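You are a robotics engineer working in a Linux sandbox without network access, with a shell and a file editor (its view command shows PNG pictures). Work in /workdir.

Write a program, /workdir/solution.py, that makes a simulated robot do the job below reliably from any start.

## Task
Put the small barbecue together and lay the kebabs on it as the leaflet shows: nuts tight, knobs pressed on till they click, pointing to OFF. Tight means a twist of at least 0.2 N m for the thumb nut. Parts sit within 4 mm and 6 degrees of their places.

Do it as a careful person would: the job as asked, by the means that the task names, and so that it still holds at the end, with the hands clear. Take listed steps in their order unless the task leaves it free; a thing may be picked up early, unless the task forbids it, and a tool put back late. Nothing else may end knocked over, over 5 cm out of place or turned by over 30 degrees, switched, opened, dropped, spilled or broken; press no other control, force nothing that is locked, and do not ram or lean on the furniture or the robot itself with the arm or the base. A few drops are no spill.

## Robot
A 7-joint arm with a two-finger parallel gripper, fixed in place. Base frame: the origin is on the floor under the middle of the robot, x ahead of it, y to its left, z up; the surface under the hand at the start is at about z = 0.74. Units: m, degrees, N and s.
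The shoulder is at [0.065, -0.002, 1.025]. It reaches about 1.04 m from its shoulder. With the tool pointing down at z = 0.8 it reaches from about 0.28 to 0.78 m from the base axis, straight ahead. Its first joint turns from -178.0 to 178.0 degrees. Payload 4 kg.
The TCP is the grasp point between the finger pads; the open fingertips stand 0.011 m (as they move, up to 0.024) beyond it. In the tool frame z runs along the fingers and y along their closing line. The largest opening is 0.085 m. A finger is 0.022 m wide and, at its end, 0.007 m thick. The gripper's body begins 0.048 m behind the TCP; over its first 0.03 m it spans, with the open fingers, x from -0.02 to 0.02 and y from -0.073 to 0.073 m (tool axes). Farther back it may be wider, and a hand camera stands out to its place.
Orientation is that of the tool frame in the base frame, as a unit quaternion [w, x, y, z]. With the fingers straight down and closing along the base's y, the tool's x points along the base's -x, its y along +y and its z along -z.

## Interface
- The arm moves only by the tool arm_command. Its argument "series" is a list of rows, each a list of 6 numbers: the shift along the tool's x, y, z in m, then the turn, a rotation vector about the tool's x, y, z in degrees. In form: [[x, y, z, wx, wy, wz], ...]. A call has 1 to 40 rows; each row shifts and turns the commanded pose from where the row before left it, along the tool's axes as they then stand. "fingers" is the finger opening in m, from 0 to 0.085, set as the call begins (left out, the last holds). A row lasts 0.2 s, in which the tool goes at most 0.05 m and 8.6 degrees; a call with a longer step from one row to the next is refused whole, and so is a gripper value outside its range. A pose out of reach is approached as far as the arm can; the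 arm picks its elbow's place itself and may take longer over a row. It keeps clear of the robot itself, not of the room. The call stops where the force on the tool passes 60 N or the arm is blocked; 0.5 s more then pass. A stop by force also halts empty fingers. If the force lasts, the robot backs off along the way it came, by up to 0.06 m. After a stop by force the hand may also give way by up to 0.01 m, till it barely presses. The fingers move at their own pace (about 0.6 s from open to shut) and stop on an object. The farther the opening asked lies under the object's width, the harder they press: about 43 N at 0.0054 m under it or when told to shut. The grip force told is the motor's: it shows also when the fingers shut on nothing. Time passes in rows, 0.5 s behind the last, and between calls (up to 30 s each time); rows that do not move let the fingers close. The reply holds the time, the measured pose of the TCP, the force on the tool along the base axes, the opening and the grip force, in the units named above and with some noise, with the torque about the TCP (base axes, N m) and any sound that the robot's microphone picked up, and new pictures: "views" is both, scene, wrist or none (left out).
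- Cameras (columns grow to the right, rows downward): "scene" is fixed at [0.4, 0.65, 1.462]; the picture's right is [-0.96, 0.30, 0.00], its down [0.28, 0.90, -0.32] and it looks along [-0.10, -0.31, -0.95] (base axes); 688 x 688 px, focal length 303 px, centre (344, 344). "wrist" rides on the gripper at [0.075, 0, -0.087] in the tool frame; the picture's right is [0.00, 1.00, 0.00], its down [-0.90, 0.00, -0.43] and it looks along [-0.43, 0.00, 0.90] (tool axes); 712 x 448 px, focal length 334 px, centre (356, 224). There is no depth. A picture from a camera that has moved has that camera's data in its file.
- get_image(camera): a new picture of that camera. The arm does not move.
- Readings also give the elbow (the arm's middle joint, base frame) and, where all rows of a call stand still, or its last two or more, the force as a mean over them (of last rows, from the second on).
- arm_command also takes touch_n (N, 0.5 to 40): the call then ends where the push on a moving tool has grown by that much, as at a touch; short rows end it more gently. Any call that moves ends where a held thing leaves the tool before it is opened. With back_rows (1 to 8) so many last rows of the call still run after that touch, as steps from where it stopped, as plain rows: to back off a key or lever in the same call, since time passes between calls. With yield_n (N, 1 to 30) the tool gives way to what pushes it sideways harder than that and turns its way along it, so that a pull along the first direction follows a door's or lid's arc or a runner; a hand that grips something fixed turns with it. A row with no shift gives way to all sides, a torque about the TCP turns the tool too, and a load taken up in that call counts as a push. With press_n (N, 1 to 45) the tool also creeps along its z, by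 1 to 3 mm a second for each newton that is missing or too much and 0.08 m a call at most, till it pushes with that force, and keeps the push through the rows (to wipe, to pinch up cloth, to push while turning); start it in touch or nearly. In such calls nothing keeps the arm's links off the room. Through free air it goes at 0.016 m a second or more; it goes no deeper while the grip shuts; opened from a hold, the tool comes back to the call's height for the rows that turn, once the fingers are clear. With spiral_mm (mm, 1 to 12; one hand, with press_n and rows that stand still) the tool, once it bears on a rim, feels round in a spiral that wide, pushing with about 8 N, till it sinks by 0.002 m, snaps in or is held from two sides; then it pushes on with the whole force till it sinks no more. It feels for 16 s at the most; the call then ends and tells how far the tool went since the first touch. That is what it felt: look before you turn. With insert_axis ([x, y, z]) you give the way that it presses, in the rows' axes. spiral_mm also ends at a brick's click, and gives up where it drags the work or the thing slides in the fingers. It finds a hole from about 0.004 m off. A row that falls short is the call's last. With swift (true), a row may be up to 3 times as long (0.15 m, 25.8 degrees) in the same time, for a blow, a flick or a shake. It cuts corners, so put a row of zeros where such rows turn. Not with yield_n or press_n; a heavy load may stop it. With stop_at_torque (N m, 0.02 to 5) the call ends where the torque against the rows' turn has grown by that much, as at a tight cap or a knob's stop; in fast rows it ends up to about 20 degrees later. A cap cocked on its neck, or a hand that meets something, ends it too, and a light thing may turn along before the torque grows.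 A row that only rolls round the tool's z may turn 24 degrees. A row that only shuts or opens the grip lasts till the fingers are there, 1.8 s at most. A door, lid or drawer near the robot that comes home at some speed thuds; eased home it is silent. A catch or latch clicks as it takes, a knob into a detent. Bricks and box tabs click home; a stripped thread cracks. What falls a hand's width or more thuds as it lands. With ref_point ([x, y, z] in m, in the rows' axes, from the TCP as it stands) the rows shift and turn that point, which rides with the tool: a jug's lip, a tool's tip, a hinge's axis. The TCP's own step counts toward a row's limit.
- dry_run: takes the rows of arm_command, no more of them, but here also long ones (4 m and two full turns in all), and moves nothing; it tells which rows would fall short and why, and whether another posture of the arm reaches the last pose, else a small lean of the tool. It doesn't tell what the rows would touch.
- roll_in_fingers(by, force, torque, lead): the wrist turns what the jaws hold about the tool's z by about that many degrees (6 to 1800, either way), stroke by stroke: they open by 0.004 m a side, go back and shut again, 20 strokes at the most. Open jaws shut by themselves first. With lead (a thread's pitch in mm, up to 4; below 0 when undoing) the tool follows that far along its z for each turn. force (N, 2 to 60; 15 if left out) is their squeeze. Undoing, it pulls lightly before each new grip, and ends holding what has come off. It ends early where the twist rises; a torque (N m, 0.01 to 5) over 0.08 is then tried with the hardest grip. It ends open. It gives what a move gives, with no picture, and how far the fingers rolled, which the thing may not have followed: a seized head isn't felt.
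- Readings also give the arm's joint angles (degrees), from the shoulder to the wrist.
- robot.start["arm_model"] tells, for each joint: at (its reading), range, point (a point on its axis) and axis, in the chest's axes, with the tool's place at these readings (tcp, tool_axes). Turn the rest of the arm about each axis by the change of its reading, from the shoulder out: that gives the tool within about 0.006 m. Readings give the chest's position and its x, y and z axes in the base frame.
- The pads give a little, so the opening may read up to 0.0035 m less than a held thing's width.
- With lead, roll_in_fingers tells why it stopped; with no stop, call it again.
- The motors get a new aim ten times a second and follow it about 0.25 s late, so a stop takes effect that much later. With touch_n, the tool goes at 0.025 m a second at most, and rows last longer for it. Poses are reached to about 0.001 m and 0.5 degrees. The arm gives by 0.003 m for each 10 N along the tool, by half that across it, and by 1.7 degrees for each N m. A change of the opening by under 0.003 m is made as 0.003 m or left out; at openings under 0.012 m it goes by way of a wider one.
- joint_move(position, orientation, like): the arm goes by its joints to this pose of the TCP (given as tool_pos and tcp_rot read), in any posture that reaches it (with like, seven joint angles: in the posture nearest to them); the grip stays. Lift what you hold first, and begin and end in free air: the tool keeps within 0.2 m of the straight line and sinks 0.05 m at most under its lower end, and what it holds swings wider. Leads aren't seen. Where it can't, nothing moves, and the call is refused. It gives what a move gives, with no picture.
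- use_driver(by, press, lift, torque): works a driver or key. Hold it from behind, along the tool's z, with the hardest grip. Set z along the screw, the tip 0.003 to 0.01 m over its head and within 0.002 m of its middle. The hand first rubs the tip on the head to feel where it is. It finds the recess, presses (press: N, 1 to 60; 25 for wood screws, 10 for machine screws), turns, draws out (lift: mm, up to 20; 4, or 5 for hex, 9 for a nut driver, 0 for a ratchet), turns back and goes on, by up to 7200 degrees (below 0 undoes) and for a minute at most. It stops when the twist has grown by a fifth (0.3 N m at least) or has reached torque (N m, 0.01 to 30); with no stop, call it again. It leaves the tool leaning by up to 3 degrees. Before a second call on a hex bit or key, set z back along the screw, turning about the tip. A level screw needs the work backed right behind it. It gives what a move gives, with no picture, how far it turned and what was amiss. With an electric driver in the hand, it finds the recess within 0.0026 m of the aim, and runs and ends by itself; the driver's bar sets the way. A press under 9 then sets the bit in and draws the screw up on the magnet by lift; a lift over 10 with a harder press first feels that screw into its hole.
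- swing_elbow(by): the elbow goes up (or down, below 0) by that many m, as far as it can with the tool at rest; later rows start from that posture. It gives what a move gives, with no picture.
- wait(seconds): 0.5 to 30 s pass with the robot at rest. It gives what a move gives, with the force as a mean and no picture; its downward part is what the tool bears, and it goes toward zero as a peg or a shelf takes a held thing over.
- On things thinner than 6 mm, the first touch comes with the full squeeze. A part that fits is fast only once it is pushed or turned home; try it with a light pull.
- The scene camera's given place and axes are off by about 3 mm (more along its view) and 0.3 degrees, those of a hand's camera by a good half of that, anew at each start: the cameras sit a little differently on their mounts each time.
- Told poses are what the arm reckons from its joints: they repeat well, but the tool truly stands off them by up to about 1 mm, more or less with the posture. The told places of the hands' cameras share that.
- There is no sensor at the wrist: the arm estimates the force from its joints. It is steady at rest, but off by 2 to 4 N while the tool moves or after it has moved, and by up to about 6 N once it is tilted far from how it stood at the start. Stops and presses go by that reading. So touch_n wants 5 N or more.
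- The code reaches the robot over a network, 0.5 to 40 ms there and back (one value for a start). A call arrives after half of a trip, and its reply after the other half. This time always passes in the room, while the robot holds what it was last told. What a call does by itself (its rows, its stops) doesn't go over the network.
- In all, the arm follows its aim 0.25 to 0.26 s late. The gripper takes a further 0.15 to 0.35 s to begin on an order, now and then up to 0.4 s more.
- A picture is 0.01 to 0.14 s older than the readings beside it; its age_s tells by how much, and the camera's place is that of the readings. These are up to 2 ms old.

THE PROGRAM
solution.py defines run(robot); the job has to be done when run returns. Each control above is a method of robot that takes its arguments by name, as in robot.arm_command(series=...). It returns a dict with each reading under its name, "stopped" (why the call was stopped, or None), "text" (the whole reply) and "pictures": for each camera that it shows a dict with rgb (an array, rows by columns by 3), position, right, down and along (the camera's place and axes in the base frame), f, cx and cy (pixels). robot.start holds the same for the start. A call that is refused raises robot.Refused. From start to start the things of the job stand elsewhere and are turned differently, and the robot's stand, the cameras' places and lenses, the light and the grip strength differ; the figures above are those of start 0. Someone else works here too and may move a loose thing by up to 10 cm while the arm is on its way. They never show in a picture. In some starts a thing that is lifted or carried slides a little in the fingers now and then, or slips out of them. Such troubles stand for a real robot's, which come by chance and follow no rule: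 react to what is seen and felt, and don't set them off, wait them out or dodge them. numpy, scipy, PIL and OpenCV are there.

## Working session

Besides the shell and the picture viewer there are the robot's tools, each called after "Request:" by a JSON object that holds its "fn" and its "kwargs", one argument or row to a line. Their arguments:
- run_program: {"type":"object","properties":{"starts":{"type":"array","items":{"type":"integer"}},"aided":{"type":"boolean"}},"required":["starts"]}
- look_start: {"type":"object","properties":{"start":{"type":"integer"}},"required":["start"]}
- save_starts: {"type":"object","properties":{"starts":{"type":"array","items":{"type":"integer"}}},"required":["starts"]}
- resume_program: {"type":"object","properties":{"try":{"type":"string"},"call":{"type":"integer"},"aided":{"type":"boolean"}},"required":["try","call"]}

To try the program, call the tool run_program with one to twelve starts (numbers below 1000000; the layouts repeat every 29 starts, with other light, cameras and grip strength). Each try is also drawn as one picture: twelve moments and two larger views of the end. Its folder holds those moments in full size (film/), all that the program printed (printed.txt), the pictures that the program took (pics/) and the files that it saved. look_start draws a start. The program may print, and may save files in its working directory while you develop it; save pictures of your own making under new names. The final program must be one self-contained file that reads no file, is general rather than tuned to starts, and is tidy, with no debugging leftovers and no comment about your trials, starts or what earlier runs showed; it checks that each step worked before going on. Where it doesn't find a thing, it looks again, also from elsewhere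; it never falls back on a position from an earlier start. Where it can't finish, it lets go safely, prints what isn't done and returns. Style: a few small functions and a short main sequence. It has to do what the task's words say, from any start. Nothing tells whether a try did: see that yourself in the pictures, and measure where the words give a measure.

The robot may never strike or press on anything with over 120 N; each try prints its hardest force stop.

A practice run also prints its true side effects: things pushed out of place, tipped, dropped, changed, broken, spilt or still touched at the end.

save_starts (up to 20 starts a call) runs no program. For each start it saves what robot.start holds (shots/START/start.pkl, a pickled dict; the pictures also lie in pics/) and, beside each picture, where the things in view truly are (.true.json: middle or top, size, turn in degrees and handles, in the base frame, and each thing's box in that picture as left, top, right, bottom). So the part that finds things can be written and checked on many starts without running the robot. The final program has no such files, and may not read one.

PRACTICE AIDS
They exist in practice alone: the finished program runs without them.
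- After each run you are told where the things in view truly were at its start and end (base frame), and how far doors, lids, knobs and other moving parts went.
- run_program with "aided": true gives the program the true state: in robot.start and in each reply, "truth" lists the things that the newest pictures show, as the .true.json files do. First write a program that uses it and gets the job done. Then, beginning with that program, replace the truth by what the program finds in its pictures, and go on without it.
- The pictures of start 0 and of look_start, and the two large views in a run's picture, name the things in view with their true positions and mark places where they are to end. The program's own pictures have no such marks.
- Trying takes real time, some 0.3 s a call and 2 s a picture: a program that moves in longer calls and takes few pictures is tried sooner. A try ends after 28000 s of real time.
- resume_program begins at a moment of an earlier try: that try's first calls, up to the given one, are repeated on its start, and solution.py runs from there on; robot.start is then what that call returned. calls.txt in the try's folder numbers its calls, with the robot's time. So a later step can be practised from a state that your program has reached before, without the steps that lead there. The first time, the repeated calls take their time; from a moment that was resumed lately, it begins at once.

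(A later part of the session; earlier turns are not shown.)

```bash
cd /workdir && ls && wc -l src/* && cat src/a_geom.py src/b_shapes.py
```

```text
B.pkl
__pycache__
a.py
ba.py
ba2.py
ba3.py
core.py
dev.py
e1.py
e2.py
e3.py
ed.py
hook.py
lg.py
m1.py
m2.py
m3.py
m4.py
mech.py
mk.py
pics
q0.pkl
q1.pkl
runs
shots
solution.py
src
src_014
start0
sv.py
t1.py
t10.py
t11.py
t12.py
t2.py
t3.py
t4.py
t5.py
t6.py
t7.py
t8.py
t9.py
tl.py
v
x1.py
xlib.py
   89 src/a_geom.py
  295 src/b_shapes.py
  268 src/c_vision.py
  158 src/d_plan.py
   90 src/e_arm.py
  130 src/f_world.py
  388 src/g_job.py
 1418 total
"""Assembles the small barbecue and lays the kebabs on it, in the leaflet's order.

Poses are 4 x 4 matrices. The barbecue's frame has x toward its back and y to its left; a
part's frame lies in the middle of its underside, with x along the part.
"""
from contextlib import suppress
from dataclasses import dataclass, field, replace
from functools import cache, cached_property
from itertools import chain, product

import cv2
import numpy as np
from scipy.optimize import least_squares
from scipy.spatial.transform import Rotation

cv2.setNumThreads(1)

TABLE_Z = 0.74
OPEN = 0.085
UP, ANY_SIDE = np.array([0.0, 0.0, 1.0]), np.zeros(3)
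SIDES = (-1, 1)


class Setback(Exception):
    """Something did not work out, but may do at another try."""


class DeadEnd(Exception):
    """The job cannot go on."""


# ---------------------------------------------------------------- geometry

def frame(x=0.0, y=0.0, z=0.0, rx=0.0, ry=0.0, rz=0.0):
    """The pose with this position and rotation vector (degrees)."""
    return frames(np.array([[x, y, z, rx, ry, rz]], float))[0]


def frames(rows):
    poses = np.tile(np.eye(4), (len(rows), 1, 1))
    poses[:, :3, :3] = Rotation.from_rotvec(rows[:, 3:], degrees=True).as_matrix()
    poses[:, :3, 3] = rows[:, :3]
    return poses


def numbers(pose):
    """The position and rotation vector (degrees) of a pose."""
    return np.r_[pose[:3, 3], Rotation.from_matrix(pose[:3, :3]).as_rotvec(degrees=True)]


def inverse(pose):
    return np.linalg.inv(pose)


def carry(pose, points):
    """Points given in a pose's frame (or in each of many), in the frame around it."""
    turned = np.asarray(points, float) @ np.swapaxes(pose[..., :3, :3], -1, -2)
    return turned + (pose[:3, 3] if pose.ndim == 2 else pose[:, None, :3, 3])


def shifted(pose, by):
    return frame(*by) @ pose


def heading(pose):
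    return np.degrees(np.arctan2(pose[1, 0], pose[0, 0]))


def slant(pose):
    """The angle between a pose's z axis and the vertical."""
    return np.degrees(np.arccos(min(1.0, abs(pose[2, 2]))))


def wrap(angle, period=360):
    return (angle + period / 2) % period - period / 2


def apart(a, b):
    return np.linalg.norm(a[:3, 3] - b[:3, 3])


def ramp(value, low, high):
    return np.clip((value - low) / (high - low), 0, 1)


def grid(xs, ys, zs):
    return np.stack(np.meshgrid(xs, ys, zs, indexing="ij"), axis=-1).reshape(-1, 3).astype(float)


# ---------------------------------------------------------------- what the things look like

COLOURS = TABLE, STEEL, DARK, BRASS, RED, ORANGE, GREEN, GLARE = range(8)


@dataclass(eq=False)
class Shape:
    """A thing's edges and coloured spots (to see it) and its boxes (to keep clear of it)."""
    name: str
    period: float = 360                 # the turn about z after which it looks the same
    edge_rows: list = field(default_factory=list)
    spot_rows: list = field(default_factory=list)
    boxes: list = field(default_factory=list)
    colour_needed: tuple = (0.5, 0.78)  # the colour scores that count as none and as full

    def line(self, a, b, count=4, facing=UP, radius=0.0):
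        """A straight edge that shows from the side it faces; a rounded one stands out by its radius."""
        a, b = np.array(a, float), np.array(b, float)
        along = (b - a) / np.linalg.norm(b - a)
        for share in (np.arange(count) + 0.5) / count:
            self.edge_rows.append([*(a + share * (b - a)), *along, *facing, radius])

    def rod(self, a, b, count, radius):
        for side in SIDES:
            self.line(a, b, count, ANY_SIDE, side * radius)

    def block(self, xs, half, zs, rounding, counts):
        """The outline of a block with rounded edges, seen from above; counts go along x and y."""
        low, high = np.array([xs[0], -half, zs[0]]) + rounding, np.array([xs[1], half, zs[1]]) - rounding
        corners = np.array([low, (high[0], low[1], 0), high, (low[0], high[1], 0)]) * (1, 1, 0)
        for a, b, count in zip(corners, np.roll(corners, -1, axis=0), 2 * counts):
            outward = np.cross(b - a, UP) / np.linalg.norm(b - a)
            self.line(a + low[2] * UP, b + low[2] * UP, count, outward, -rounding)
            self.line(a + high[2] * UP, b + high[2] * UP, count, -outward, -rounding)

    def outline(self, xs, ys, z, counts=(4, 4)):
        for x, y in zip(xs, ys):
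            self.line((xs[0], y, z), (xs[1], y, z), counts[0])
            self.line((x, ys[0], z), (x, ys[1], z), counts[1])

    def circle(self, x, y, z, radius, count=12, side=0):
        """A level circle; with side 1 or -1 only the half toward or away from the eye shows."""
        for angle in np.arange(count) * 2 * np.pi / count:
            out = np.array([np.cos(angle), np.sin(angle), 0])
            self.edge_rows.append([*((x, y, z) + radius * out), -out[1], out[0], 0,
                                   *(side * out if side else UP), 0])

    def paint(self, points, colour, weight):
        """Spots that have a colour or, with a negative weight, must not have it."""
        self.spot_rows += [[*point, colour, weight / len(points)] for point in points]

    def box(self, xs, ys, zs):
        self.boxes.append(np.sort([xs, ys, zs], axis=1).T)

    @cached_property
    def edges(self):
        return np.array(self.edge_rows)

    @cached_property
    def spots(self):
        return np.array(self.spot_rows)

    @cached_property
    def alone(self):
        """The same shape where anything may lie behind it and the hand may shade it."""
        return replace(self, spot_rows=[spot for spot in self.spot_rows if spot[4] > 0], colour_needed=(0.1, 0.45))

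    @cached_property
    def corners(self):
        return grid(*np.c_[self.hull.min(axis=0), self.hull.max(axis=0)])

    @cached_property
    def hull(self):
        """Points over the surface of the boxes."""
        return np.vstack([box_points(box) for box in self.boxes])


def box_points(box):
    step = np.clip(np.median(box[1] - box[0]) / 3, 0.007, 0.025)
    points = grid(*(np.linspace(a, b, 2 + int((b - a) / step)) for a, b in box.T))
    return points[(np.isclose(points, box[0]) | np.isclose(points, box[1])).any(axis=1)]


def ring(radius, z, count=8):
    angles = np.arange(count) * 2 * np.pi / count
    return np.c_[radius * np.cos(angles), radius * np.sin(angles), np.full(count, z)]


def span(half, count=None):
    return np.linspace(-half, half, count or 2)


RIM, STUD_TOP, STEM_TOP = 0.085, 0.103, 0.054
RAILS = {"back": 0.093, "front": -0.093}
STUDS = {"left": 0.138, "right": -0.138}
BAYS = {"left": 0.062, "right": -0.062}
STEM_X = -0.138


def barbecue_shape():
    shape = Shape("barbecue")
    shape.outline(span(0.1047), span(0.16), RIM, (14, 22))
    shape.outline(span(0.0816), span(0.1487), RIM, (12, 20))
    shape.outline((-0.1748, -0.1047), span(0.1198), 0.0398, (6, 16))
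    for x, y in product(RAILS.values(), STUDS.values()):
        shape.rod((x, y, RIM + 0.005), (x, y, STUD_TOP - 0.002), 2, 0.003)
    for y in BAYS.values():
        shape.rod((STEM_X, y, 0.042), (STEM_X, y, STEM_TOP - 0.002), 2, 0.003)
        for end, side in product(SIDES, SIDES):
            ends = (end * 0.063, end * 0.0816)
            shape.outline(ends, (y + side * 0.0289, y + side * 0.0331), 0.0604, (2, 1))
            shape.outline(ends, (y + side * 0.0133, y + side * 0.0259), 0.0505, (2, 1))
    shape.paint(np.vstack([grid(span(0.093), span(0.12, 7), RIM),
                           grid(span(0.07, 4), span(0.154), RIM)]), DARK, 2)
    shape.paint(grid((-0.165, -0.15), span(0.105, 6), 0.04), STEEL, 1)
    shape.paint(grid((-0.165, -0.15), span(0.105, 6), 0.04), DARK, -0.5)
    shape.paint(np.vstack([grid(0.125, span(0.15, 5), RIM), grid(span(0.1, 4), span(0.18), RIM),
                           grid(-0.19, span(0.11, 4), 0.04)]), DARK, -1)
    shape.paint(np.vstack([grid(-0.19, span(0.11, 4), 0.04), grid(-0.16, span(0.14), 0.04)]), TABLE, 1)
    for side in SIDES:
        shape.box((side * 0.0815, side * 0.105), span(0.16), (0, RIM))
        shape.box(span(0.105), (side * 0.149, side * 0.16), (0, RIM))
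        for y in BAYS.values():
            shape.box((side * 0.063, side * 0.082), (y - 0.033, y + 0.033), (0, 0.026))
            for wing in SIDES:
                shape.box((side * 0.063, side * 0.082), (y + wing * 0.011, y + wing * 0.033), (0, 0.05))
                shape.box((side * 0.063, side * 0.082), (y + wing * 0.026, y + wing * 0.033), (0, 0.0605))
    shape.box(span(0.105), span(0.16), (0, 0.018))
    shape.box((-0.175, -0.105), span(0.12), (0, 0.04))
    shape.box(span(0.09), span(0.178), (0, 0.004))
    shape.box((0.105, 0.131), span(0.007), (0.02, 0.045))
    for x, y in product(RAILS.values(), STUDS.values()):
        shape.box(x + span(0.003), y + span(0.003), (RIM + 0.001, STUD_TOP))
    for y in BAYS.values():
        shape.box(STEM_X + span(0.003), y + span(0.003), (0.041, STEM_TOP))
    return shape


def leaflet_shape():
    """The frame lies in the middle of the front's lower edge; the front leans back."""
    shape, top = Shape("leaflet"), np.array([0.14, 0, 0.265])
    shape.line((0, -0.21, 0), (0, 0.21, 0), 20)
    for y in span(0.21):
        shape.line((0, y, 0), (0, y, 0) + top / 2, 8)
    front = np.vstack([grid(0, span(0.2, 7), 0) + share * top for share in (0.04, 0.2, 0.36)])
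    shape.paint(front, STEEL, 1)
    shape.paint(np.vstack([grid(-0.012, span(0.2, 7), 0), grid(-0.005, span(0.225), 0)]), TABLE, 1)
    for share in np.arange(0, 1, 0.1):
        shape.box((share * top[0], 0.195), span(0.212), (0, (share + 0.1) * top[2]))
    return shape


def burner_shape():
    shape = Shape("burner tube", 180)
    for end in SIDES:
        shape.outline((end * 0.0646, end * 0.0788), span(0.0093), 0.02, (3, 5))
    shape.rod((-0.06, 0, 0.0105), (0.06, 0, 0.0105), 12, 0.0086)
    shape.paint(grid(span(0.073, 9), span(0.004), 0.017), BRASS, 2)
    shape.paint(np.vstack([grid(span(0.06, 5), span(0.016), 0.01), grid(span(0.09), 0, 0.01)]), BRASS, -1)
    shape.box(span(0.0795), span(0.01), (0, 0.02))
    return shape


def cover_shape():
    shape, eave, ridge = Shape("flame cover", 180), 0.0141, 0.0273
    shape.line((-0.0795, 0, ridge), (0.0795, 0, ridge), 10)
    for side in SIDES:
        shape.line((-0.0795, side * 0.025, eave), (0.0795, side * 0.025, eave), 14)
        for x in span(0.0795):
            shape.line((x, side * 0.025, eave), (x, 0, ridge), 5)
    shape.paint(grid(span(0.072, 7), span(0.017), 0.018), STEEL, 2)
    shape.paint(np.vstack([grid(span(0.07, 5), span(0.033), eave),
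                           grid(span(0.089), span(0.012), 0.02)]), STEEL, -1.5)
    shape.box(span(0.08), span(0.025), (0, 0.02))
    shape.box(span(0.08), span(0.012), (0.02, ridge))
    return shape


def rail_shape():
    shape = Shape("skewer rail", 180)
    shape.outline(span(0.152), span(0.011), 0.004, (22, 4))
    for side in SIDES:
        shape.circle(side * 0.138, 0, 0.004, 0.0038, 8)
        for x in (0.014, 0.036, 0.064, 0.086, 0.098):
            shape.line((side * x, -0.002, 0.03), (side * x, 0.002, 0.03), 1)
        for x in (0.02, 0.03, 0.07, 0.08):
            shape.line((side * x, -0.002, 0.019), (side * x, 0.002, 0.019), 1)
        for x in (-0.05, 0, 0.05):
            shape.line((x - 0.014, side * 0.002, 0.03), (x + 0.014, side * 0.002, 0.03), 3)
    ends = grid((-0.147, -0.125, -0.11, 0.11, 0.125, 0.147), span(0.005), 0.004)
    shape.paint(np.vstack([ends, grid(span(0.08, 5), span(0.006), 0.004)]), STEEL, 2)
    shape.paint(np.vstack([grid(span(0.14, 7), span(0.019), 0.004),
                           grid(span(0.162), span(0.004), 0.004)]), STEEL, -1.5)
    shape.box(span(0.152), span(0.011), (0, 0.004))
    shape.box(span(0.098), span(0.002), (0.004, 0.03))
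    return shape


def nut_shape():
    shape = Shape("thumb nut", 1)
    shape.circle(0, 0, 0.016, 0.003, 16)
    shape.circle(0, 0, 0.0155, 0.0127, 24, side=-1)
    shape.circle(0, 0, 0.016, 0.012, 24, side=1)
    shape.paint(ring(0.008, 0.016), BRASS, 2)
    shape.paint(ring(0.021, 0.012, 12), BRASS, -1)
    shape.box(span(0.012), span(0.012), (0, 0.016))
    return shape


def knob_shape():
    """The white mark points along -x."""
    shape = Shape("gas knob")
    shape.circle(0, 0, 0.0202, 0.015, 24, side=-1)
    shape.circle(0, 0, 0.0005, 0.0158, 24, side=1)
    shape.circle(0, 0, 0.021, 0.0143, 12, side=1)
    shape.outline((-0.0135, -0.002), span(0.0017), 0.0213, (6, 2))
    shape.paint(np.delete(ring(0.01, 0.021), 4, axis=0), RED, 2)
    shape.paint(grid((-0.011, -0.008, -0.005), 0, 0.021), RED, -0.5)
    shape.paint(ring(0.026, 0.01, 12), RED, -1)
    shape.box(span(0.015), span(0.015), (0, 0.021))
    return shape


def kebab_shape(name, meat):
    """The handle lies toward -x."""
    shape, cubes = Shape(name), np.arange(4) * 0.034 - 0.017
    shape.block((-0.146, -0.0769), 0.0088, (0.0034, 0.0207), 0.0034, (8, 5))
    shape.outline((-0.07, -0.036), span(0.0037), 0.013, (6, 0))
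    shape.outline((0.11, 0.142), span(0.0037), 0.013, (4, 0))
    for x in cubes:
        shape.block(x + span(0.0133), 0.0128, (0, 0.024), 0.006, (3, 3))
    shape.paint(grid(np.r_[cubes - 0.005, cubes + 0.005], span(0.005), 0.024), meat, 2)
    shape.paint(grid(cubes + 0.017, span(0.005), 0.023), GREEN, 0.5)
    shape.paint(grid((-0.137, -0.12, -0.1, -0.084), span(0.003), 0.02), ORANGE, 1)
    shape.paint(grid((-0.062, -0.045, 0.12), 0, 0.013), meat, -0.5)
    shape.box((-0.146, -0.076), span(0.009), (0.003, 0.021))
    shape.box((-0.076, 0.146), span(0.004), (0.011, 0.013))
    shape.box((-0.03, 0.104), span(0.013), (0, 0.024))
    return shape


def tray_shape():
    shape = Shape("tray", 180)
    for side in SIDES:
        shape.line((-0.145, side * 0.1125, 0.012), (0.145, side * 0.1125, 0.012), 12)
        shape.line((side * 0.16, -0.1, 0.012), (side * 0.16, 0.1, 0.012), 10)
        shape.box(span(0.16), (side * 0.108, side * 0.1125), (0, 0.012))
        shape.box((side * 0.155, side * 0.16), span(0.1125), (0, 0.012))
    shape.box(span(0.16), span(0.1125), (0, 0.003))
    border = np.vstack([grid(span(0.14, 6), span(0.102), 0.004), grid(span(0.151), span(0.052, 3), 0.004)])
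    shape.paint(border, TABLE, -1)
    shape.paint(np.vstack([border, grid(span(0.12, 4), span(0.052, 3), 0.004)]), STEEL, 1)
    shape.paint(np.vstack([grid(span(0.14, 6), span(0.125), 0.01), grid(span(0.172), span(0.09, 4), 0.01)]),
                TABLE, 1.5)
    return shape


BARBECUE, LEAFLET, TRAY = barbecue_shape(), leaflet_shape(), tray_shape()
BURNER, COVER, RAIL, NUT, KNOB = burner_shape(), cover_shape(), rail_shape(), nut_shape(), knob_shape()
LAMB, CHICKEN = kebab_shape("lamb kebab", RED), kebab_shape("chicken kebab", ORANGE)
COUNTS = {TRAY: 1, LAMB: 2, CHICKEN: 2, COVER: 2, RAIL: 2, BURNER: 2, KNOB: 2, NUT: 4}


@dataclass(eq=False)
class Thing:
    shape: Shape
    pose: np.ndarray
    seen_from: float = np.inf           # the camera's distance when the pose was measured


def fingertip(gap):
    """How far the fingertips stand beyond the TCP at an opening."""
    return np.sqrt(0.057 ** 2 - (gap / 2 - 0.0057) ** 2) - 0.0325


@cache
def hand_shape(gap):
    """The hand in the tool's frame; the first boxes are the fingers."""
    shape, tip, face = Shape("hand"), fingertip(gap), gap / 2
    for side, (half, inner, outer, back, front) in product(SIDES, (
            (0.011, 0, 0.007, -0.0375, -0.0005), (0.0075, 0.005, 0.014, -0.045, -0.009),
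            (0.016, 0.002, 0.017, -0.07, -0.041), (0.0135, 0.015, 0.036, -0.08, -0.048))):
        shape.box(span(half), (side * (face + inner), side * (face + outer)), (tip + back, tip + front))
    shape.box(span(0.02), span(min(0.073, face + 0.05)), (-0.095, -0.048))
    shape.box((-0.053, 0.04), span(0.04), (-0.135, -0.085))
    shape.box((0.04, 0.095), span(0.015), (-0.12, -0.078))
    shape.box((0.04, 0.08), span(0.047), (-0.175, -0.13))
    shape.box(span(0.046), span(0.046), (-0.35, -0.135))
    return shape


def hand(gap):
    return hand_shape(round(float(np.clip(gap, 0, OPEN)), 3))
```

```bash
cd /workdir && cat src/c_vision.py src/d_plan.py
```

```text
# ---------------------------------------------------------------- seeing

TABLE_TINT = np.array([0.63, 1.0, 0.95], np.float32)
BINS = 8


class View:
    """A picture with its camera's pose, and the colours and edges found in it."""

    def __init__(self, picture, tool=None, mount=None, gap=None):
        self.rgb, self.tool, self.gap = np.asarray(picture["rgb"])[..., :3], tool, gap
        self.focal, self.centre = picture["f"], np.array([picture["cx"], picture["cy"]]) - 0.5
        self.size = np.array(self.rgb.shape[1::-1])
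        self.camera = camera_pose(picture) if tool is None else tool @ mount

    def pixels(self, seen):
        """Where points given in the camera's frame lie in the picture."""
        return seen[..., :2] * (self.focal / np.maximum(seen[..., 2:], 1e-3)) + self.centre

    def look_up(self, seen):
        """The row and column of each point, and whether the picture shows that pixel."""
        spot = np.clip(self.pixels(seen) + 0.5, 0, self.size - 1).astype(int)
        return spot[..., 1], spot[..., 0], self.shown[spot[..., 1], spot[..., 0]]

    def colour_at(self, points, colour):
        row, column, shown = self.look_up(carry(inverse(self.camera), points))
        return self.colours[colour, row, column] / 255 * shown

    @cached_property
    def shown(self):
        """The pixels that the hand's own fingers leave free."""
        mask = np.zeros(self.rgb.shape[:2], np.uint8)
        mask[2:-2, 2:-2] = 1
        for box in hand(self.gap).boxes[:8] if self.tool is not None else ():
            corners = self.pixels(carry(inverse(self.camera) @ self.tool, grid(*box.T)))
            cv2.fillConvexPoly(mask, cv2.convexHull(corners.round().astype(np.int32)), 0)
        return cv2.erode(mask, np.ones((3, 3))).astype(bool)

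    @cached_property
    def colours(self):
        """How much (0 to 255) each pixel has of each of the COLOURS, with the table as the white balance."""
        rgb = cv2.GaussianBlur(np.float32(self.rgb), (0, 0), 0.7) + 4
        r, g, b = rgb[::4, ::4].reshape(-1, 3).T
        teal = (g > 1.25 * r) & (b > 1.15 * r) & (g > 60)
        level = 130
        if teal.mean() > 0.03:
            tint = np.median(np.c_[r, g, b][teal], axis=0)
            level = tint[1]
            rgb *= np.clip(TABLE_TINT * level / tint, 0.92, 1.08)
        r, g, b = np.moveaxis(rgb, 2, 0)
        cool, warm, hue = (g - r) / g, (r - b) / r, (g - b) / np.maximum(r - b, 1)
        grey = ramp(cool, 0.24, 0.14) * ramp(warm, 0.33, 0.22) * ramp(b / g, 0.62, 0.72)
        strong, bright = ramp(warm, 0.22, 0.38), ramp(np.maximum(r, g) / level, 0.6, 0.8)
        return np.stack([np.uint8(255 * share) for share in (
            ramp(cool, 0.14, 0.24) * ramp(b / g, 0.65, 0.8) * ramp(g / level, 0.3, 0.5),
            grey * bright,
            grey * (1 - bright),
            strong * ramp(hue, 0.45, 0.6) * ramp(cool, 0.3, 0.15),
            strong * ramp(hue, 0.3, 0.18),
            strong * ramp(hue, 0.2, 0.32) * ramp(hue, 0.8, 0.66),
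            ramp(cool, 0.1, 0.25) * ramp(b / g, 0.8, 0.62),
            ramp(np.float32(self.rgb[..., :2].min(axis=2)), 220, 240))])

    @cached_property
    def tones(self):
        return cv2.GaussianBlur(np.sqrt(np.float32(self.rgb) + 10), (0, 0), 0.8)

    @cached_property
    def edge_distance(self):
        """For each of the BINS directions, each pixel's distance to an edge that runs so."""
        slopes = np.stack([cv2.Sobel(self.tones, cv2.CV_32F, *order) for order in ((1, 0), (0, 1))])
        channel = (slopes ** 2).sum(axis=0).argmax(axis=2)
        dx, dy = np.take_along_axis(slopes, channel[None, ..., None], axis=3)[..., 0]
        edge = cv2.Canny(*((100 * d).astype(np.int16) for d in (dx, dy)), 60, 120, L2gradient=True) > 0
        way = np.arctan2(dx, -dy) * BINS / np.pi
        others = (np.uint8(~(edge & (abs(wrap(way - k, BINS)) < 1.1))) for k in range(BINS))
        return np.stack([np.uint8(cv2.distanceTransform(mask, cv2.DIST_L2, 3).clip(0, 255)) for mask in others])


def camera_pose(picture):
    pose = frame(*picture["position"])
    axes = np.column_stack([picture[axis] for axis in ("right", "down", "along")])
    pose[:3, :3] = Rotation.from_matrix(axes).as_matrix()
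    return pose


def unhidden(view, points, things):
    """Which of the points none of the things hides."""
    free = np.ones(len(points), bool)
    for thing in things:
        start = carry(inverse(thing.pose), points)
        way = carry(inverse(thing.pose), view.camera[:3, 3]) - start + 1e-9
        for low, high in thing.shape.boxes:
            a, b = (low + 0.001 - start) / way, (high - 0.001 - start) / way
            enter, leave = np.minimum(a, b).max(axis=1), np.maximum(a, b).min(axis=1)
            free &= (enter > leave) | (leave < 0)
    return free


def share_shown(view, thing, hiders):
    points = carry(thing.pose, thing.shape.spots[:, :3])
    return (view.look_up(carry(inverse(view.camera), points))[2] & unhidden(view, points, hiders)).mean()


def edges_seen(placed, edges):
    """Edge points and a point a little along each, in the camera's frame, and which face it."""
    turn = np.swapaxes(placed[..., :3, :3], -1, -2)
    points, along = carry(placed, edges[:, :3]), edges[:, 3:6] @ turn
    facing = ((edges[:, 6:9] @ turn) * points).sum(axis=-1) <= 0
    across = np.cross(along, points)
    points = points + edges[:, 9:] * across / (np.linalg.norm(across, axis=-1, keepdims=True) + 1e-9)
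    return points, points + 0.001 * along, facing


def colour_score(view, spots, seen, least=0.3):
    """How well the spots shown (counted as the least share of all or more) have their colours."""
    row, column, shown = view.look_up(seen)
    has, weight = view.colours[spots[:, 3].astype(int), row, column] / 255, abs(spots[:, 4])
    may_have = np.maximum(has, view.colours[GLARE, row, column] / 255)
    agrees = np.where(spots[:, 4] > 0, may_have - 0.5, 0.5 - has) * shown
    return 0.5 + agrees @ weight / np.maximum(shown @ weight, least * weight.sum())


def edge_score(view, edges, placed, slack):
    """The share of the visible edge points that have an edge within the slack (m).

    Edges along and across the shape count alike, however few there are of one kind.
    """
    points, ahead, facing = edges_seen(placed, edges)
    row, column, shown = view.look_up(points)
    step = view.pixels(ahead) - view.pixels(points)
    way = np.round(np.arctan2(step[..., 1], step[..., 0]) * BINS / np.pi).astype(int) % BINS
    reach = 1.5 + slack * view.focal / np.maximum(points[..., 2], 0.05)
    near = np.exp(-(view.edge_distance[way, row, column] / reach) ** 2)
    shown, kinds = shown & facing, np.c_[edges[:, 3] ** 2, 1 - edges[:, 3] ** 2]
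    shares = ((near * shown) @ kinds + 0.2) / np.maximum(shown @ kinds + 0.2, 0.1 * kinds.sum(axis=0) + 1)
    return np.sqrt(shares.prod(axis=-1))


def rater(view, shape, pose, hiders):
    """A function that gives the colour and edge scores of a shape at poses near this one."""
    spots, edges = (rows[unhidden(view, carry(pose, rows[:, :3]), hiders)] for rows in (shape.spots, shape.edges))

    def rate(poses, slack=0.0003):
        if len(spots) < 4 or len(edges) < 8:
            return np.zeros((2, len(poses)))
        placed = inverse(view.camera) @ poses
        return np.array([colour_score(view, spots, carry(placed, spots[:, :3])),
                         edge_score(view, edges, placed, slack)])
    return rate


def search(rate, poses_for, spread, size, count):
    """The change of pose that rates best; spread tells how far to try each of its six numbers."""
    best, scale, chance = np.zeros((1, 6)), 1.0, np.random.default_rng(0)
    size = np.linalg.norm(spread[:3]) + np.radians(spread[3:].max()) * size
    for _ in range(5):
        trials = best[chance.integers(len(best), size=count)] + chance.normal(size=(count, 6)) * spread * scale
        trials = np.vstack([best, trials])
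        scores = (0.3 + 0.7 * scale, 1) @ rate(poses_for(frames(trials)), 0.35 * size * scale)
        scores -= 0.004 * ((trials / np.maximum(spread, 1e-9)) ** 2).sum(axis=1)
        best, scale = trials[np.argsort(-scores)[:8]], 0.5 * scale
    return best[0]


def edge_matches(view, shape, pose, reach, hiders=()):
    """Model edge points with the picture's edge found across each: point, normal and weight."""
    points, ahead, facing = edges_seen(inverse(view.camera) @ pose, shape.edges)
    keep = facing & view.look_up(points)[2] & unhidden(view, carry(view.camera, points), hiders)
    if not keep.any():
        return shape.edges[:0], np.zeros((0, 2)), np.zeros((0, 2)), np.zeros(0)
    pixel = view.pixels(points[keep])
    normal = (view.pixels(ahead[keep]) - pixel)[:, ::-1] * (1, -1)
    normal /= np.linalg.norm(normal, axis=1, keepdims=True) + 1e-9
    steps = np.arange(-reach - 1, reach + 1.1, 0.5)
    line = (pixel[:, None] + normal[:, None] * steps[:, None]).astype(np.float32)
    profile = cv2.remap(view.tones, line[..., 0], line[..., 1], cv2.INTER_CUBIC)
    slope, steps = np.linalg.norm(profile[:, 2:] - profile[:, :-2], axis=2), steps[2:-2]
    before, at, after = slope[:, :-2], slope[:, 1:-1], slope[:, 2:]
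    merit = ((at >= before) & (at > after)) * np.tanh(at / 0.6) / (1 + (steps / reach) ** 2)
    index = np.arange(len(merit)), merit.argmax(axis=1)
    bend = np.minimum(before[index] - 2 * at[index] + after[index], -1e-6)
    offset = steps[index[1]] + np.clip(0.25 * (before[index] - after[index]) / bend, -0.5, 0.5)
    weight = ramp(at[index], 0.15, 0.5) * (merit[index] > 0)
    return shape.edges[keep], pixel + normal * offset[:, None], normal, weight


def misfit(view, placed, matches):
    edges, found, normal, weight = matches
    return ((view.pixels(edges_seen(placed, edges)[0]) - found) * normal).sum(axis=1) * weight


def solve(residuals, spread, start, softness):
    """The numbers that make the residuals (pixels) small while they stay within their spread."""
    free = spread > 0

    def expand(values):
        full = np.zeros(len(spread))
        full[free] = values * spread[free]
        return full

    def cost(values):
        errors = residuals(expand(values))
        return np.r_[softness * np.sign(errors) * np.sqrt(np.log1p((errors / softness) ** 2)), values]

    return expand(least_squares(cost, start[free] / spread[free], method="lm", max_nfev=100, xtol=1e-3).x)


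def fit(view, shape, pose, spread, hiders=(), count=200, pivot=frame()):
    """The pose near the given one at which the shape suits the picture, and how well (0 to 1).

    The spread is told along and about the axes of the pivot, a pose in the shape's frame.
    """
    def changed(by):
        return before @ by @ after

    spread, before, after, camera = np.array(spread, float), pose @ pivot, inverse(pivot), inverse(view.camera)
    rate = rater(view, shape, pose, hiders)
    change = search(rate, changed, spread, abs(carry(after, shape.edges[:, :3])).mean(), count)
    for reach in (4, 2.5):
        matches = edge_matches(view, shape, changed(frame(*change)), reach, hiders)
        change = solve(lambda c: misfit(view, camera @ changed(frame(*c)), matches), spread, change, reach / 3)
    pose = changed(frame(*change))
    colour, edges = rater(view, shape, pose, hiders)(pose[None])[:, 0]
    return pose, edges * ramp(colour, *shape.colour_needed)


def refit(view, shape, pose, near, far, hiders=(), pivot=frame()):
    """Fits a shape close to where it should be, unless a pose farther off suits clearly better.

    Gives the pose, how well it suits, and whether it is the farther one.
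    """
    def merit(result, spread):
        change = numbers(inverse(pose @ pivot) @ result[0] @ pivot)
        return result[1] - 0.01 * ((change / np.maximum(spread, 1e-4)) ** 2).sum()

    close = fit(view, shape.alone, pose, near, hiders, 200, pivot)
    if merit(close, near) < 0.93:
        wide = fit(view, shape.alone, pose, far, hiders, 800, pivot)
        if merit(wide, far) > merit(close, near) + 0.07:
            return *wide, True
    return *close, False


def flat(shift, turn):
    """The spread of a thing that lies on a level surface."""
    return np.array([shift, shift, 0, 0, 0, turn])


def proposals(view, shape, places, headings, count):
    """The poses, from all places and headings, at which the shape's colours agree best."""
    if not len(places):
        return []
    seen, scores = carry(inverse(view.camera), places)[:, None], np.zeros((len(headings), len(places)))
    few = slice(None, None, 1 + len(shape.spots) // 12)
    for row, turn in zip(scores, headings):
        spots = carry(frame(rz=turn), shape.spots[:, :3]) @ view.camera[:3, :3]
        likely = colour_score(view, shape.spots[few], seen + spots[few], 0.9) > 0.66
        row[likely] = colour_score(view, shape.spots, seen[likely] + spots, 0.9)
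    best, found = scores.max(axis=0), []
    while len(found) < count and best.max() > 0.66:
        index = best.argmax()
        found.append(frame(*places[index], rz=headings[scores[:, index].argmax()]))
        offset = abs(carry(inverse(found[-1]), places))
        best[(offset[:, :2] < np.maximum(0.6 * abs(shape.hull[:, :2]).max(axis=0), 0.02)).all(axis=1)] = 0
    return found


# ---------------------------------------------------------------- reaching and keeping clear

SHOULDER = np.array([0.06, 0.0, 1.025])
WRIST_BACK, NEAREST, FARTHEST = 0.3095, 0.255, 0.725
CLEAR_OF_MAST = 74                      # the elbow's azimuth that keeps it off the robot's camera mast
FACE_DOWN = frame(rx=180)


def azimuth(point):
    return np.degrees(np.arctan2(point[1] - SHOULDER[1], point[0] - SHOULDER[0]))


def from_polar(angle, radius, height, side_lean, lean, twist):
    """A tool pose told about the first joint; the twist is close to the last joint's angle."""
    return (frame(*SHOULDER[:2], rz=angle) @ frame(radius, 0, height, side_lean, lean)
            @ frame(rz=twist) @ FACE_DOWN)


def to_polar(pose):
    angle = azimuth(pose[:3, 3])
    local = inverse(frame(*SHOULDER[:2], rz=angle)) @ pose @ FACE_DOWN
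    swing = np.cross(UP, local[:3, 2])
    swing *= slant(local) / (np.linalg.norm(swing) + 1e-12)
    return np.array([angle, local[0, 3], local[2, 3], *swing[:2], heading(frame(0, 0, 0, *-swing) @ local)])


def wrist_offset(pose):
    return pose[:3, 3] - WRIST_BACK * pose[:3, 2] - SHOULDER


def in_reach(pose):
    return NEAREST <= np.linalg.norm(wrist_offset(pose)) <= FARTHEST and abs(to_polar(pose)[5]) < 160


def into_reach(pose):
    """The pose, drawn toward the robot or away from it as far as the arm's length asks."""
    wrist = wrist_offset(pose)
    radius = np.hypot(*wrist[:2])
    limits = np.sqrt(np.maximum(np.square([NEAREST, FARTHEST]) - wrist[2] ** 2, 0.15 ** 2))
    return shifted(pose, (*wrist[:2] * (np.clip(radius, *limits) / radius - 1), 0))


def clearance(points, things, enough=0.03):
    """How far the points stay from the things' boxes, counted up to what is enough."""
    low, high = points.min(axis=0) - enough, points.max(axis=0) + enough
    for thing in things:
        corners = carry(thing.pose, thing.shape.corners)
        if (corners.min(axis=0) > high).any() or (corners.max(axis=0) < low).any():
            continue
        local, boxes = carry(inverse(thing.pose), points), np.array(thing.shape.boxes)
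        near = (local > boxes[:, 0].min(axis=0) - enough) & (local < boxes[:, 1].max(axis=0) + enough)
        local = local[near.all(axis=1), None]
        outside = np.maximum(np.maximum(boxes[:, 0] - local, local - boxes[:, 1]), 0)
        enough = np.linalg.norm(outside, axis=2).min(initial=enough)
    return enough


def between(a, b, step, turn):
    """The tool's poses from one set of polar numbers to another."""
    change = abs(b - a)
    length = np.hypot(np.radians(change[0]) * max(a[1], b[1]), np.hypot(*change[1:3]))
    count = 1 + int(max(length / step, (abs(b - a)[[0, 5]].sum() + np.hypot(*change[3:5])) / turn))
    return [into_reach(from_polar(*a + (b - a) * k / count)) for k in range(1, count + 1)]


def route(start, goal, body, things, floor):
    """The lowest free way for the body (points in the tool's frame), in two parts: up and round, then in.

    Turning the hand swings the elbow, so it is turned well away from the mast.
    """
    def free(poses, margin):
        return all(clearance(points, things, margin) >= margin and points[:, 2].min() > TABLE_Z + margin
                   for points in (carry(pose, body) for pose in poses))

    lowest = max(floor, min(start[2], goal[2]))
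    for rise, radius in sorted(product(np.arange(0, 0.4, 0.02), (1, 0.55, 0.45, 0.35)),
                               key=lambda way: way[0] + 0.1 * (1 - way[1])):
        corners = np.array([start, start, start, goal, goal, goal])
        corners[1:5, 2] = np.maximum(corners[1:5, 2], lowest + rise)
        corners[2:4, 1] = np.minimum(corners[2:4, 1], radius)
        if abs(goal - start).max() > 25:
            corners[2:4, 0] = np.minimum(corners[2:4, 0], CLEAR_OF_MAST)
        legs = [between(a, b, 0.03, 6) if abs(a - b).max() > 1e-6 else []
                for a, b in zip(corners, corners[1:])]
        if free(sum(legs[1:4], []), 0.022) and free(legs[0][1:] + legs[4][:-1], 0.002):
            return sum(legs[:3], []), sum(legs[3:], [])
    raise Setback("no free way for the hand")


def viewpoint(target, turn, lean, distance, mount):
    """The tool pose, with this heading and lean, whose camera looks at the target."""
    pose = frame(*target, rz=turn) @ frame(ry=-lean) @ FACE_DOWN
    return into_reach(pose @ frame(*-carry(mount, (0, 0, distance))))


@dataclass
class Hold:
    """How a kind of part is taken."""
    width: float                        # what the opening reads with the part in the jaws
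    opening: float                      # to come down round it
    tip_height: float                   # of the fingertips over the part's underside
    along: tuple                        # where to take it along the tool's x, the best place first
    roll: int                           # how far the closing line may slope
    turns: tuple = (0, 180)


ALL_ROUND = tuple(range(0, 360, 10))
HOLDS = {
    BURNER: Hold(0.018, 0.03, 0.002, (0, -0.02, 0.02, -0.045, 0.045, -0.072, 0.072), 16),
    COVER: Hold(0.05, 0.06, 0.003, (0, -0.02, 0.02, -0.04, 0.04, -0.06, 0.06, -0.074, 0.074), 8),
    RAIL: Hold(0.004, 0.022, 0.0075, (0, -0.05, 0.05, -0.09, 0.09), 32),
    NUT: Hold(0.026, 0.034, 0.003, (0, -0.005, 0.005), 16, ALL_ROUND),
    KNOB: Hold(0.032, 0.041, 0.003, (0, -0.005, 0.005), 16, ALL_ROUND),
    LAMB: Hold(0.017, 0.031, 0.003, (-0.088,), 8, (180, 0)),
    CHICKEN: Hold(0.017, 0.031, 0.003, (-0.088,), 8, (180, 0)),
}


@dataclass
class Grasp:
    cost: float
    approach: np.ndarray                # the tool's pose in the part's frame as the jaws close
    closed: np.ndarray                  # and once they have closed: a rail tilts to suit them


@cache
def grasps(shape):
    """The ways to grip a part, the best first."""
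    hold, found = HOLDS[shape], []
    tip, round_part = fingertip(hold.width), hold.turns == ALL_ROUND
    tips = grid(span(0.009), span(hold.opening / 2 + 0.007), tip)
    for x, turn, lean, roll in product(hold.along, hold.turns, range(-54, 55, 6), range(-hold.roll, hold.roll + 1, 8)):
        place = frame(rz=turn) @ frame(x) if round_part else frame(x, rz=turn)
        leaning = frame(z=0.007) @ frame(ry=lean) @ FACE_DOWN @ frame(z=0.011 - tip)
        rolled = place @ frame(rx=roll) @ leaning
        lift = (hold.tip_height - carry(rolled, tips)[:, 2].min()) * UP
        cost = abs(x - hold.along[0]) / (0.002 if round_part else 0.025) + abs(lean) / 12 + (lean / 30) ** 2
        found.append(Grasp(cost + abs(roll) / 2, shifted(rolled, lift),
                           shifted(place @ leaning if shape is RAIL else rolled, lift)))
    return sorted(found, key=lambda grasp: grasp.cost)


def likenesses(shape, pose):
    """The poses in which a shape looks as it does in this one."""
    return [pose @ frame(rz=turn) for turn in range(0, 360, max(shape.period, 30))]


def effort(tool, lift, gap, things):
    """How awkward it is to come down to a tool pose from the lift above it; inf if it can't be."""
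    if not (in_reach(tool) and in_reach(shifted(tool, lift * UP))):
        return np.inf
    points = carry(tool, hand(gap).hull)
    room = clearance(points, things, 0.012)
    if room < 0.002 or points[:, 2].min() < TABLE_Z - 0.001:
        return np.inf
    return 0.012 / (room - 0.001) - 1 + (to_polar(tool)[5] / 120) ** 2
```

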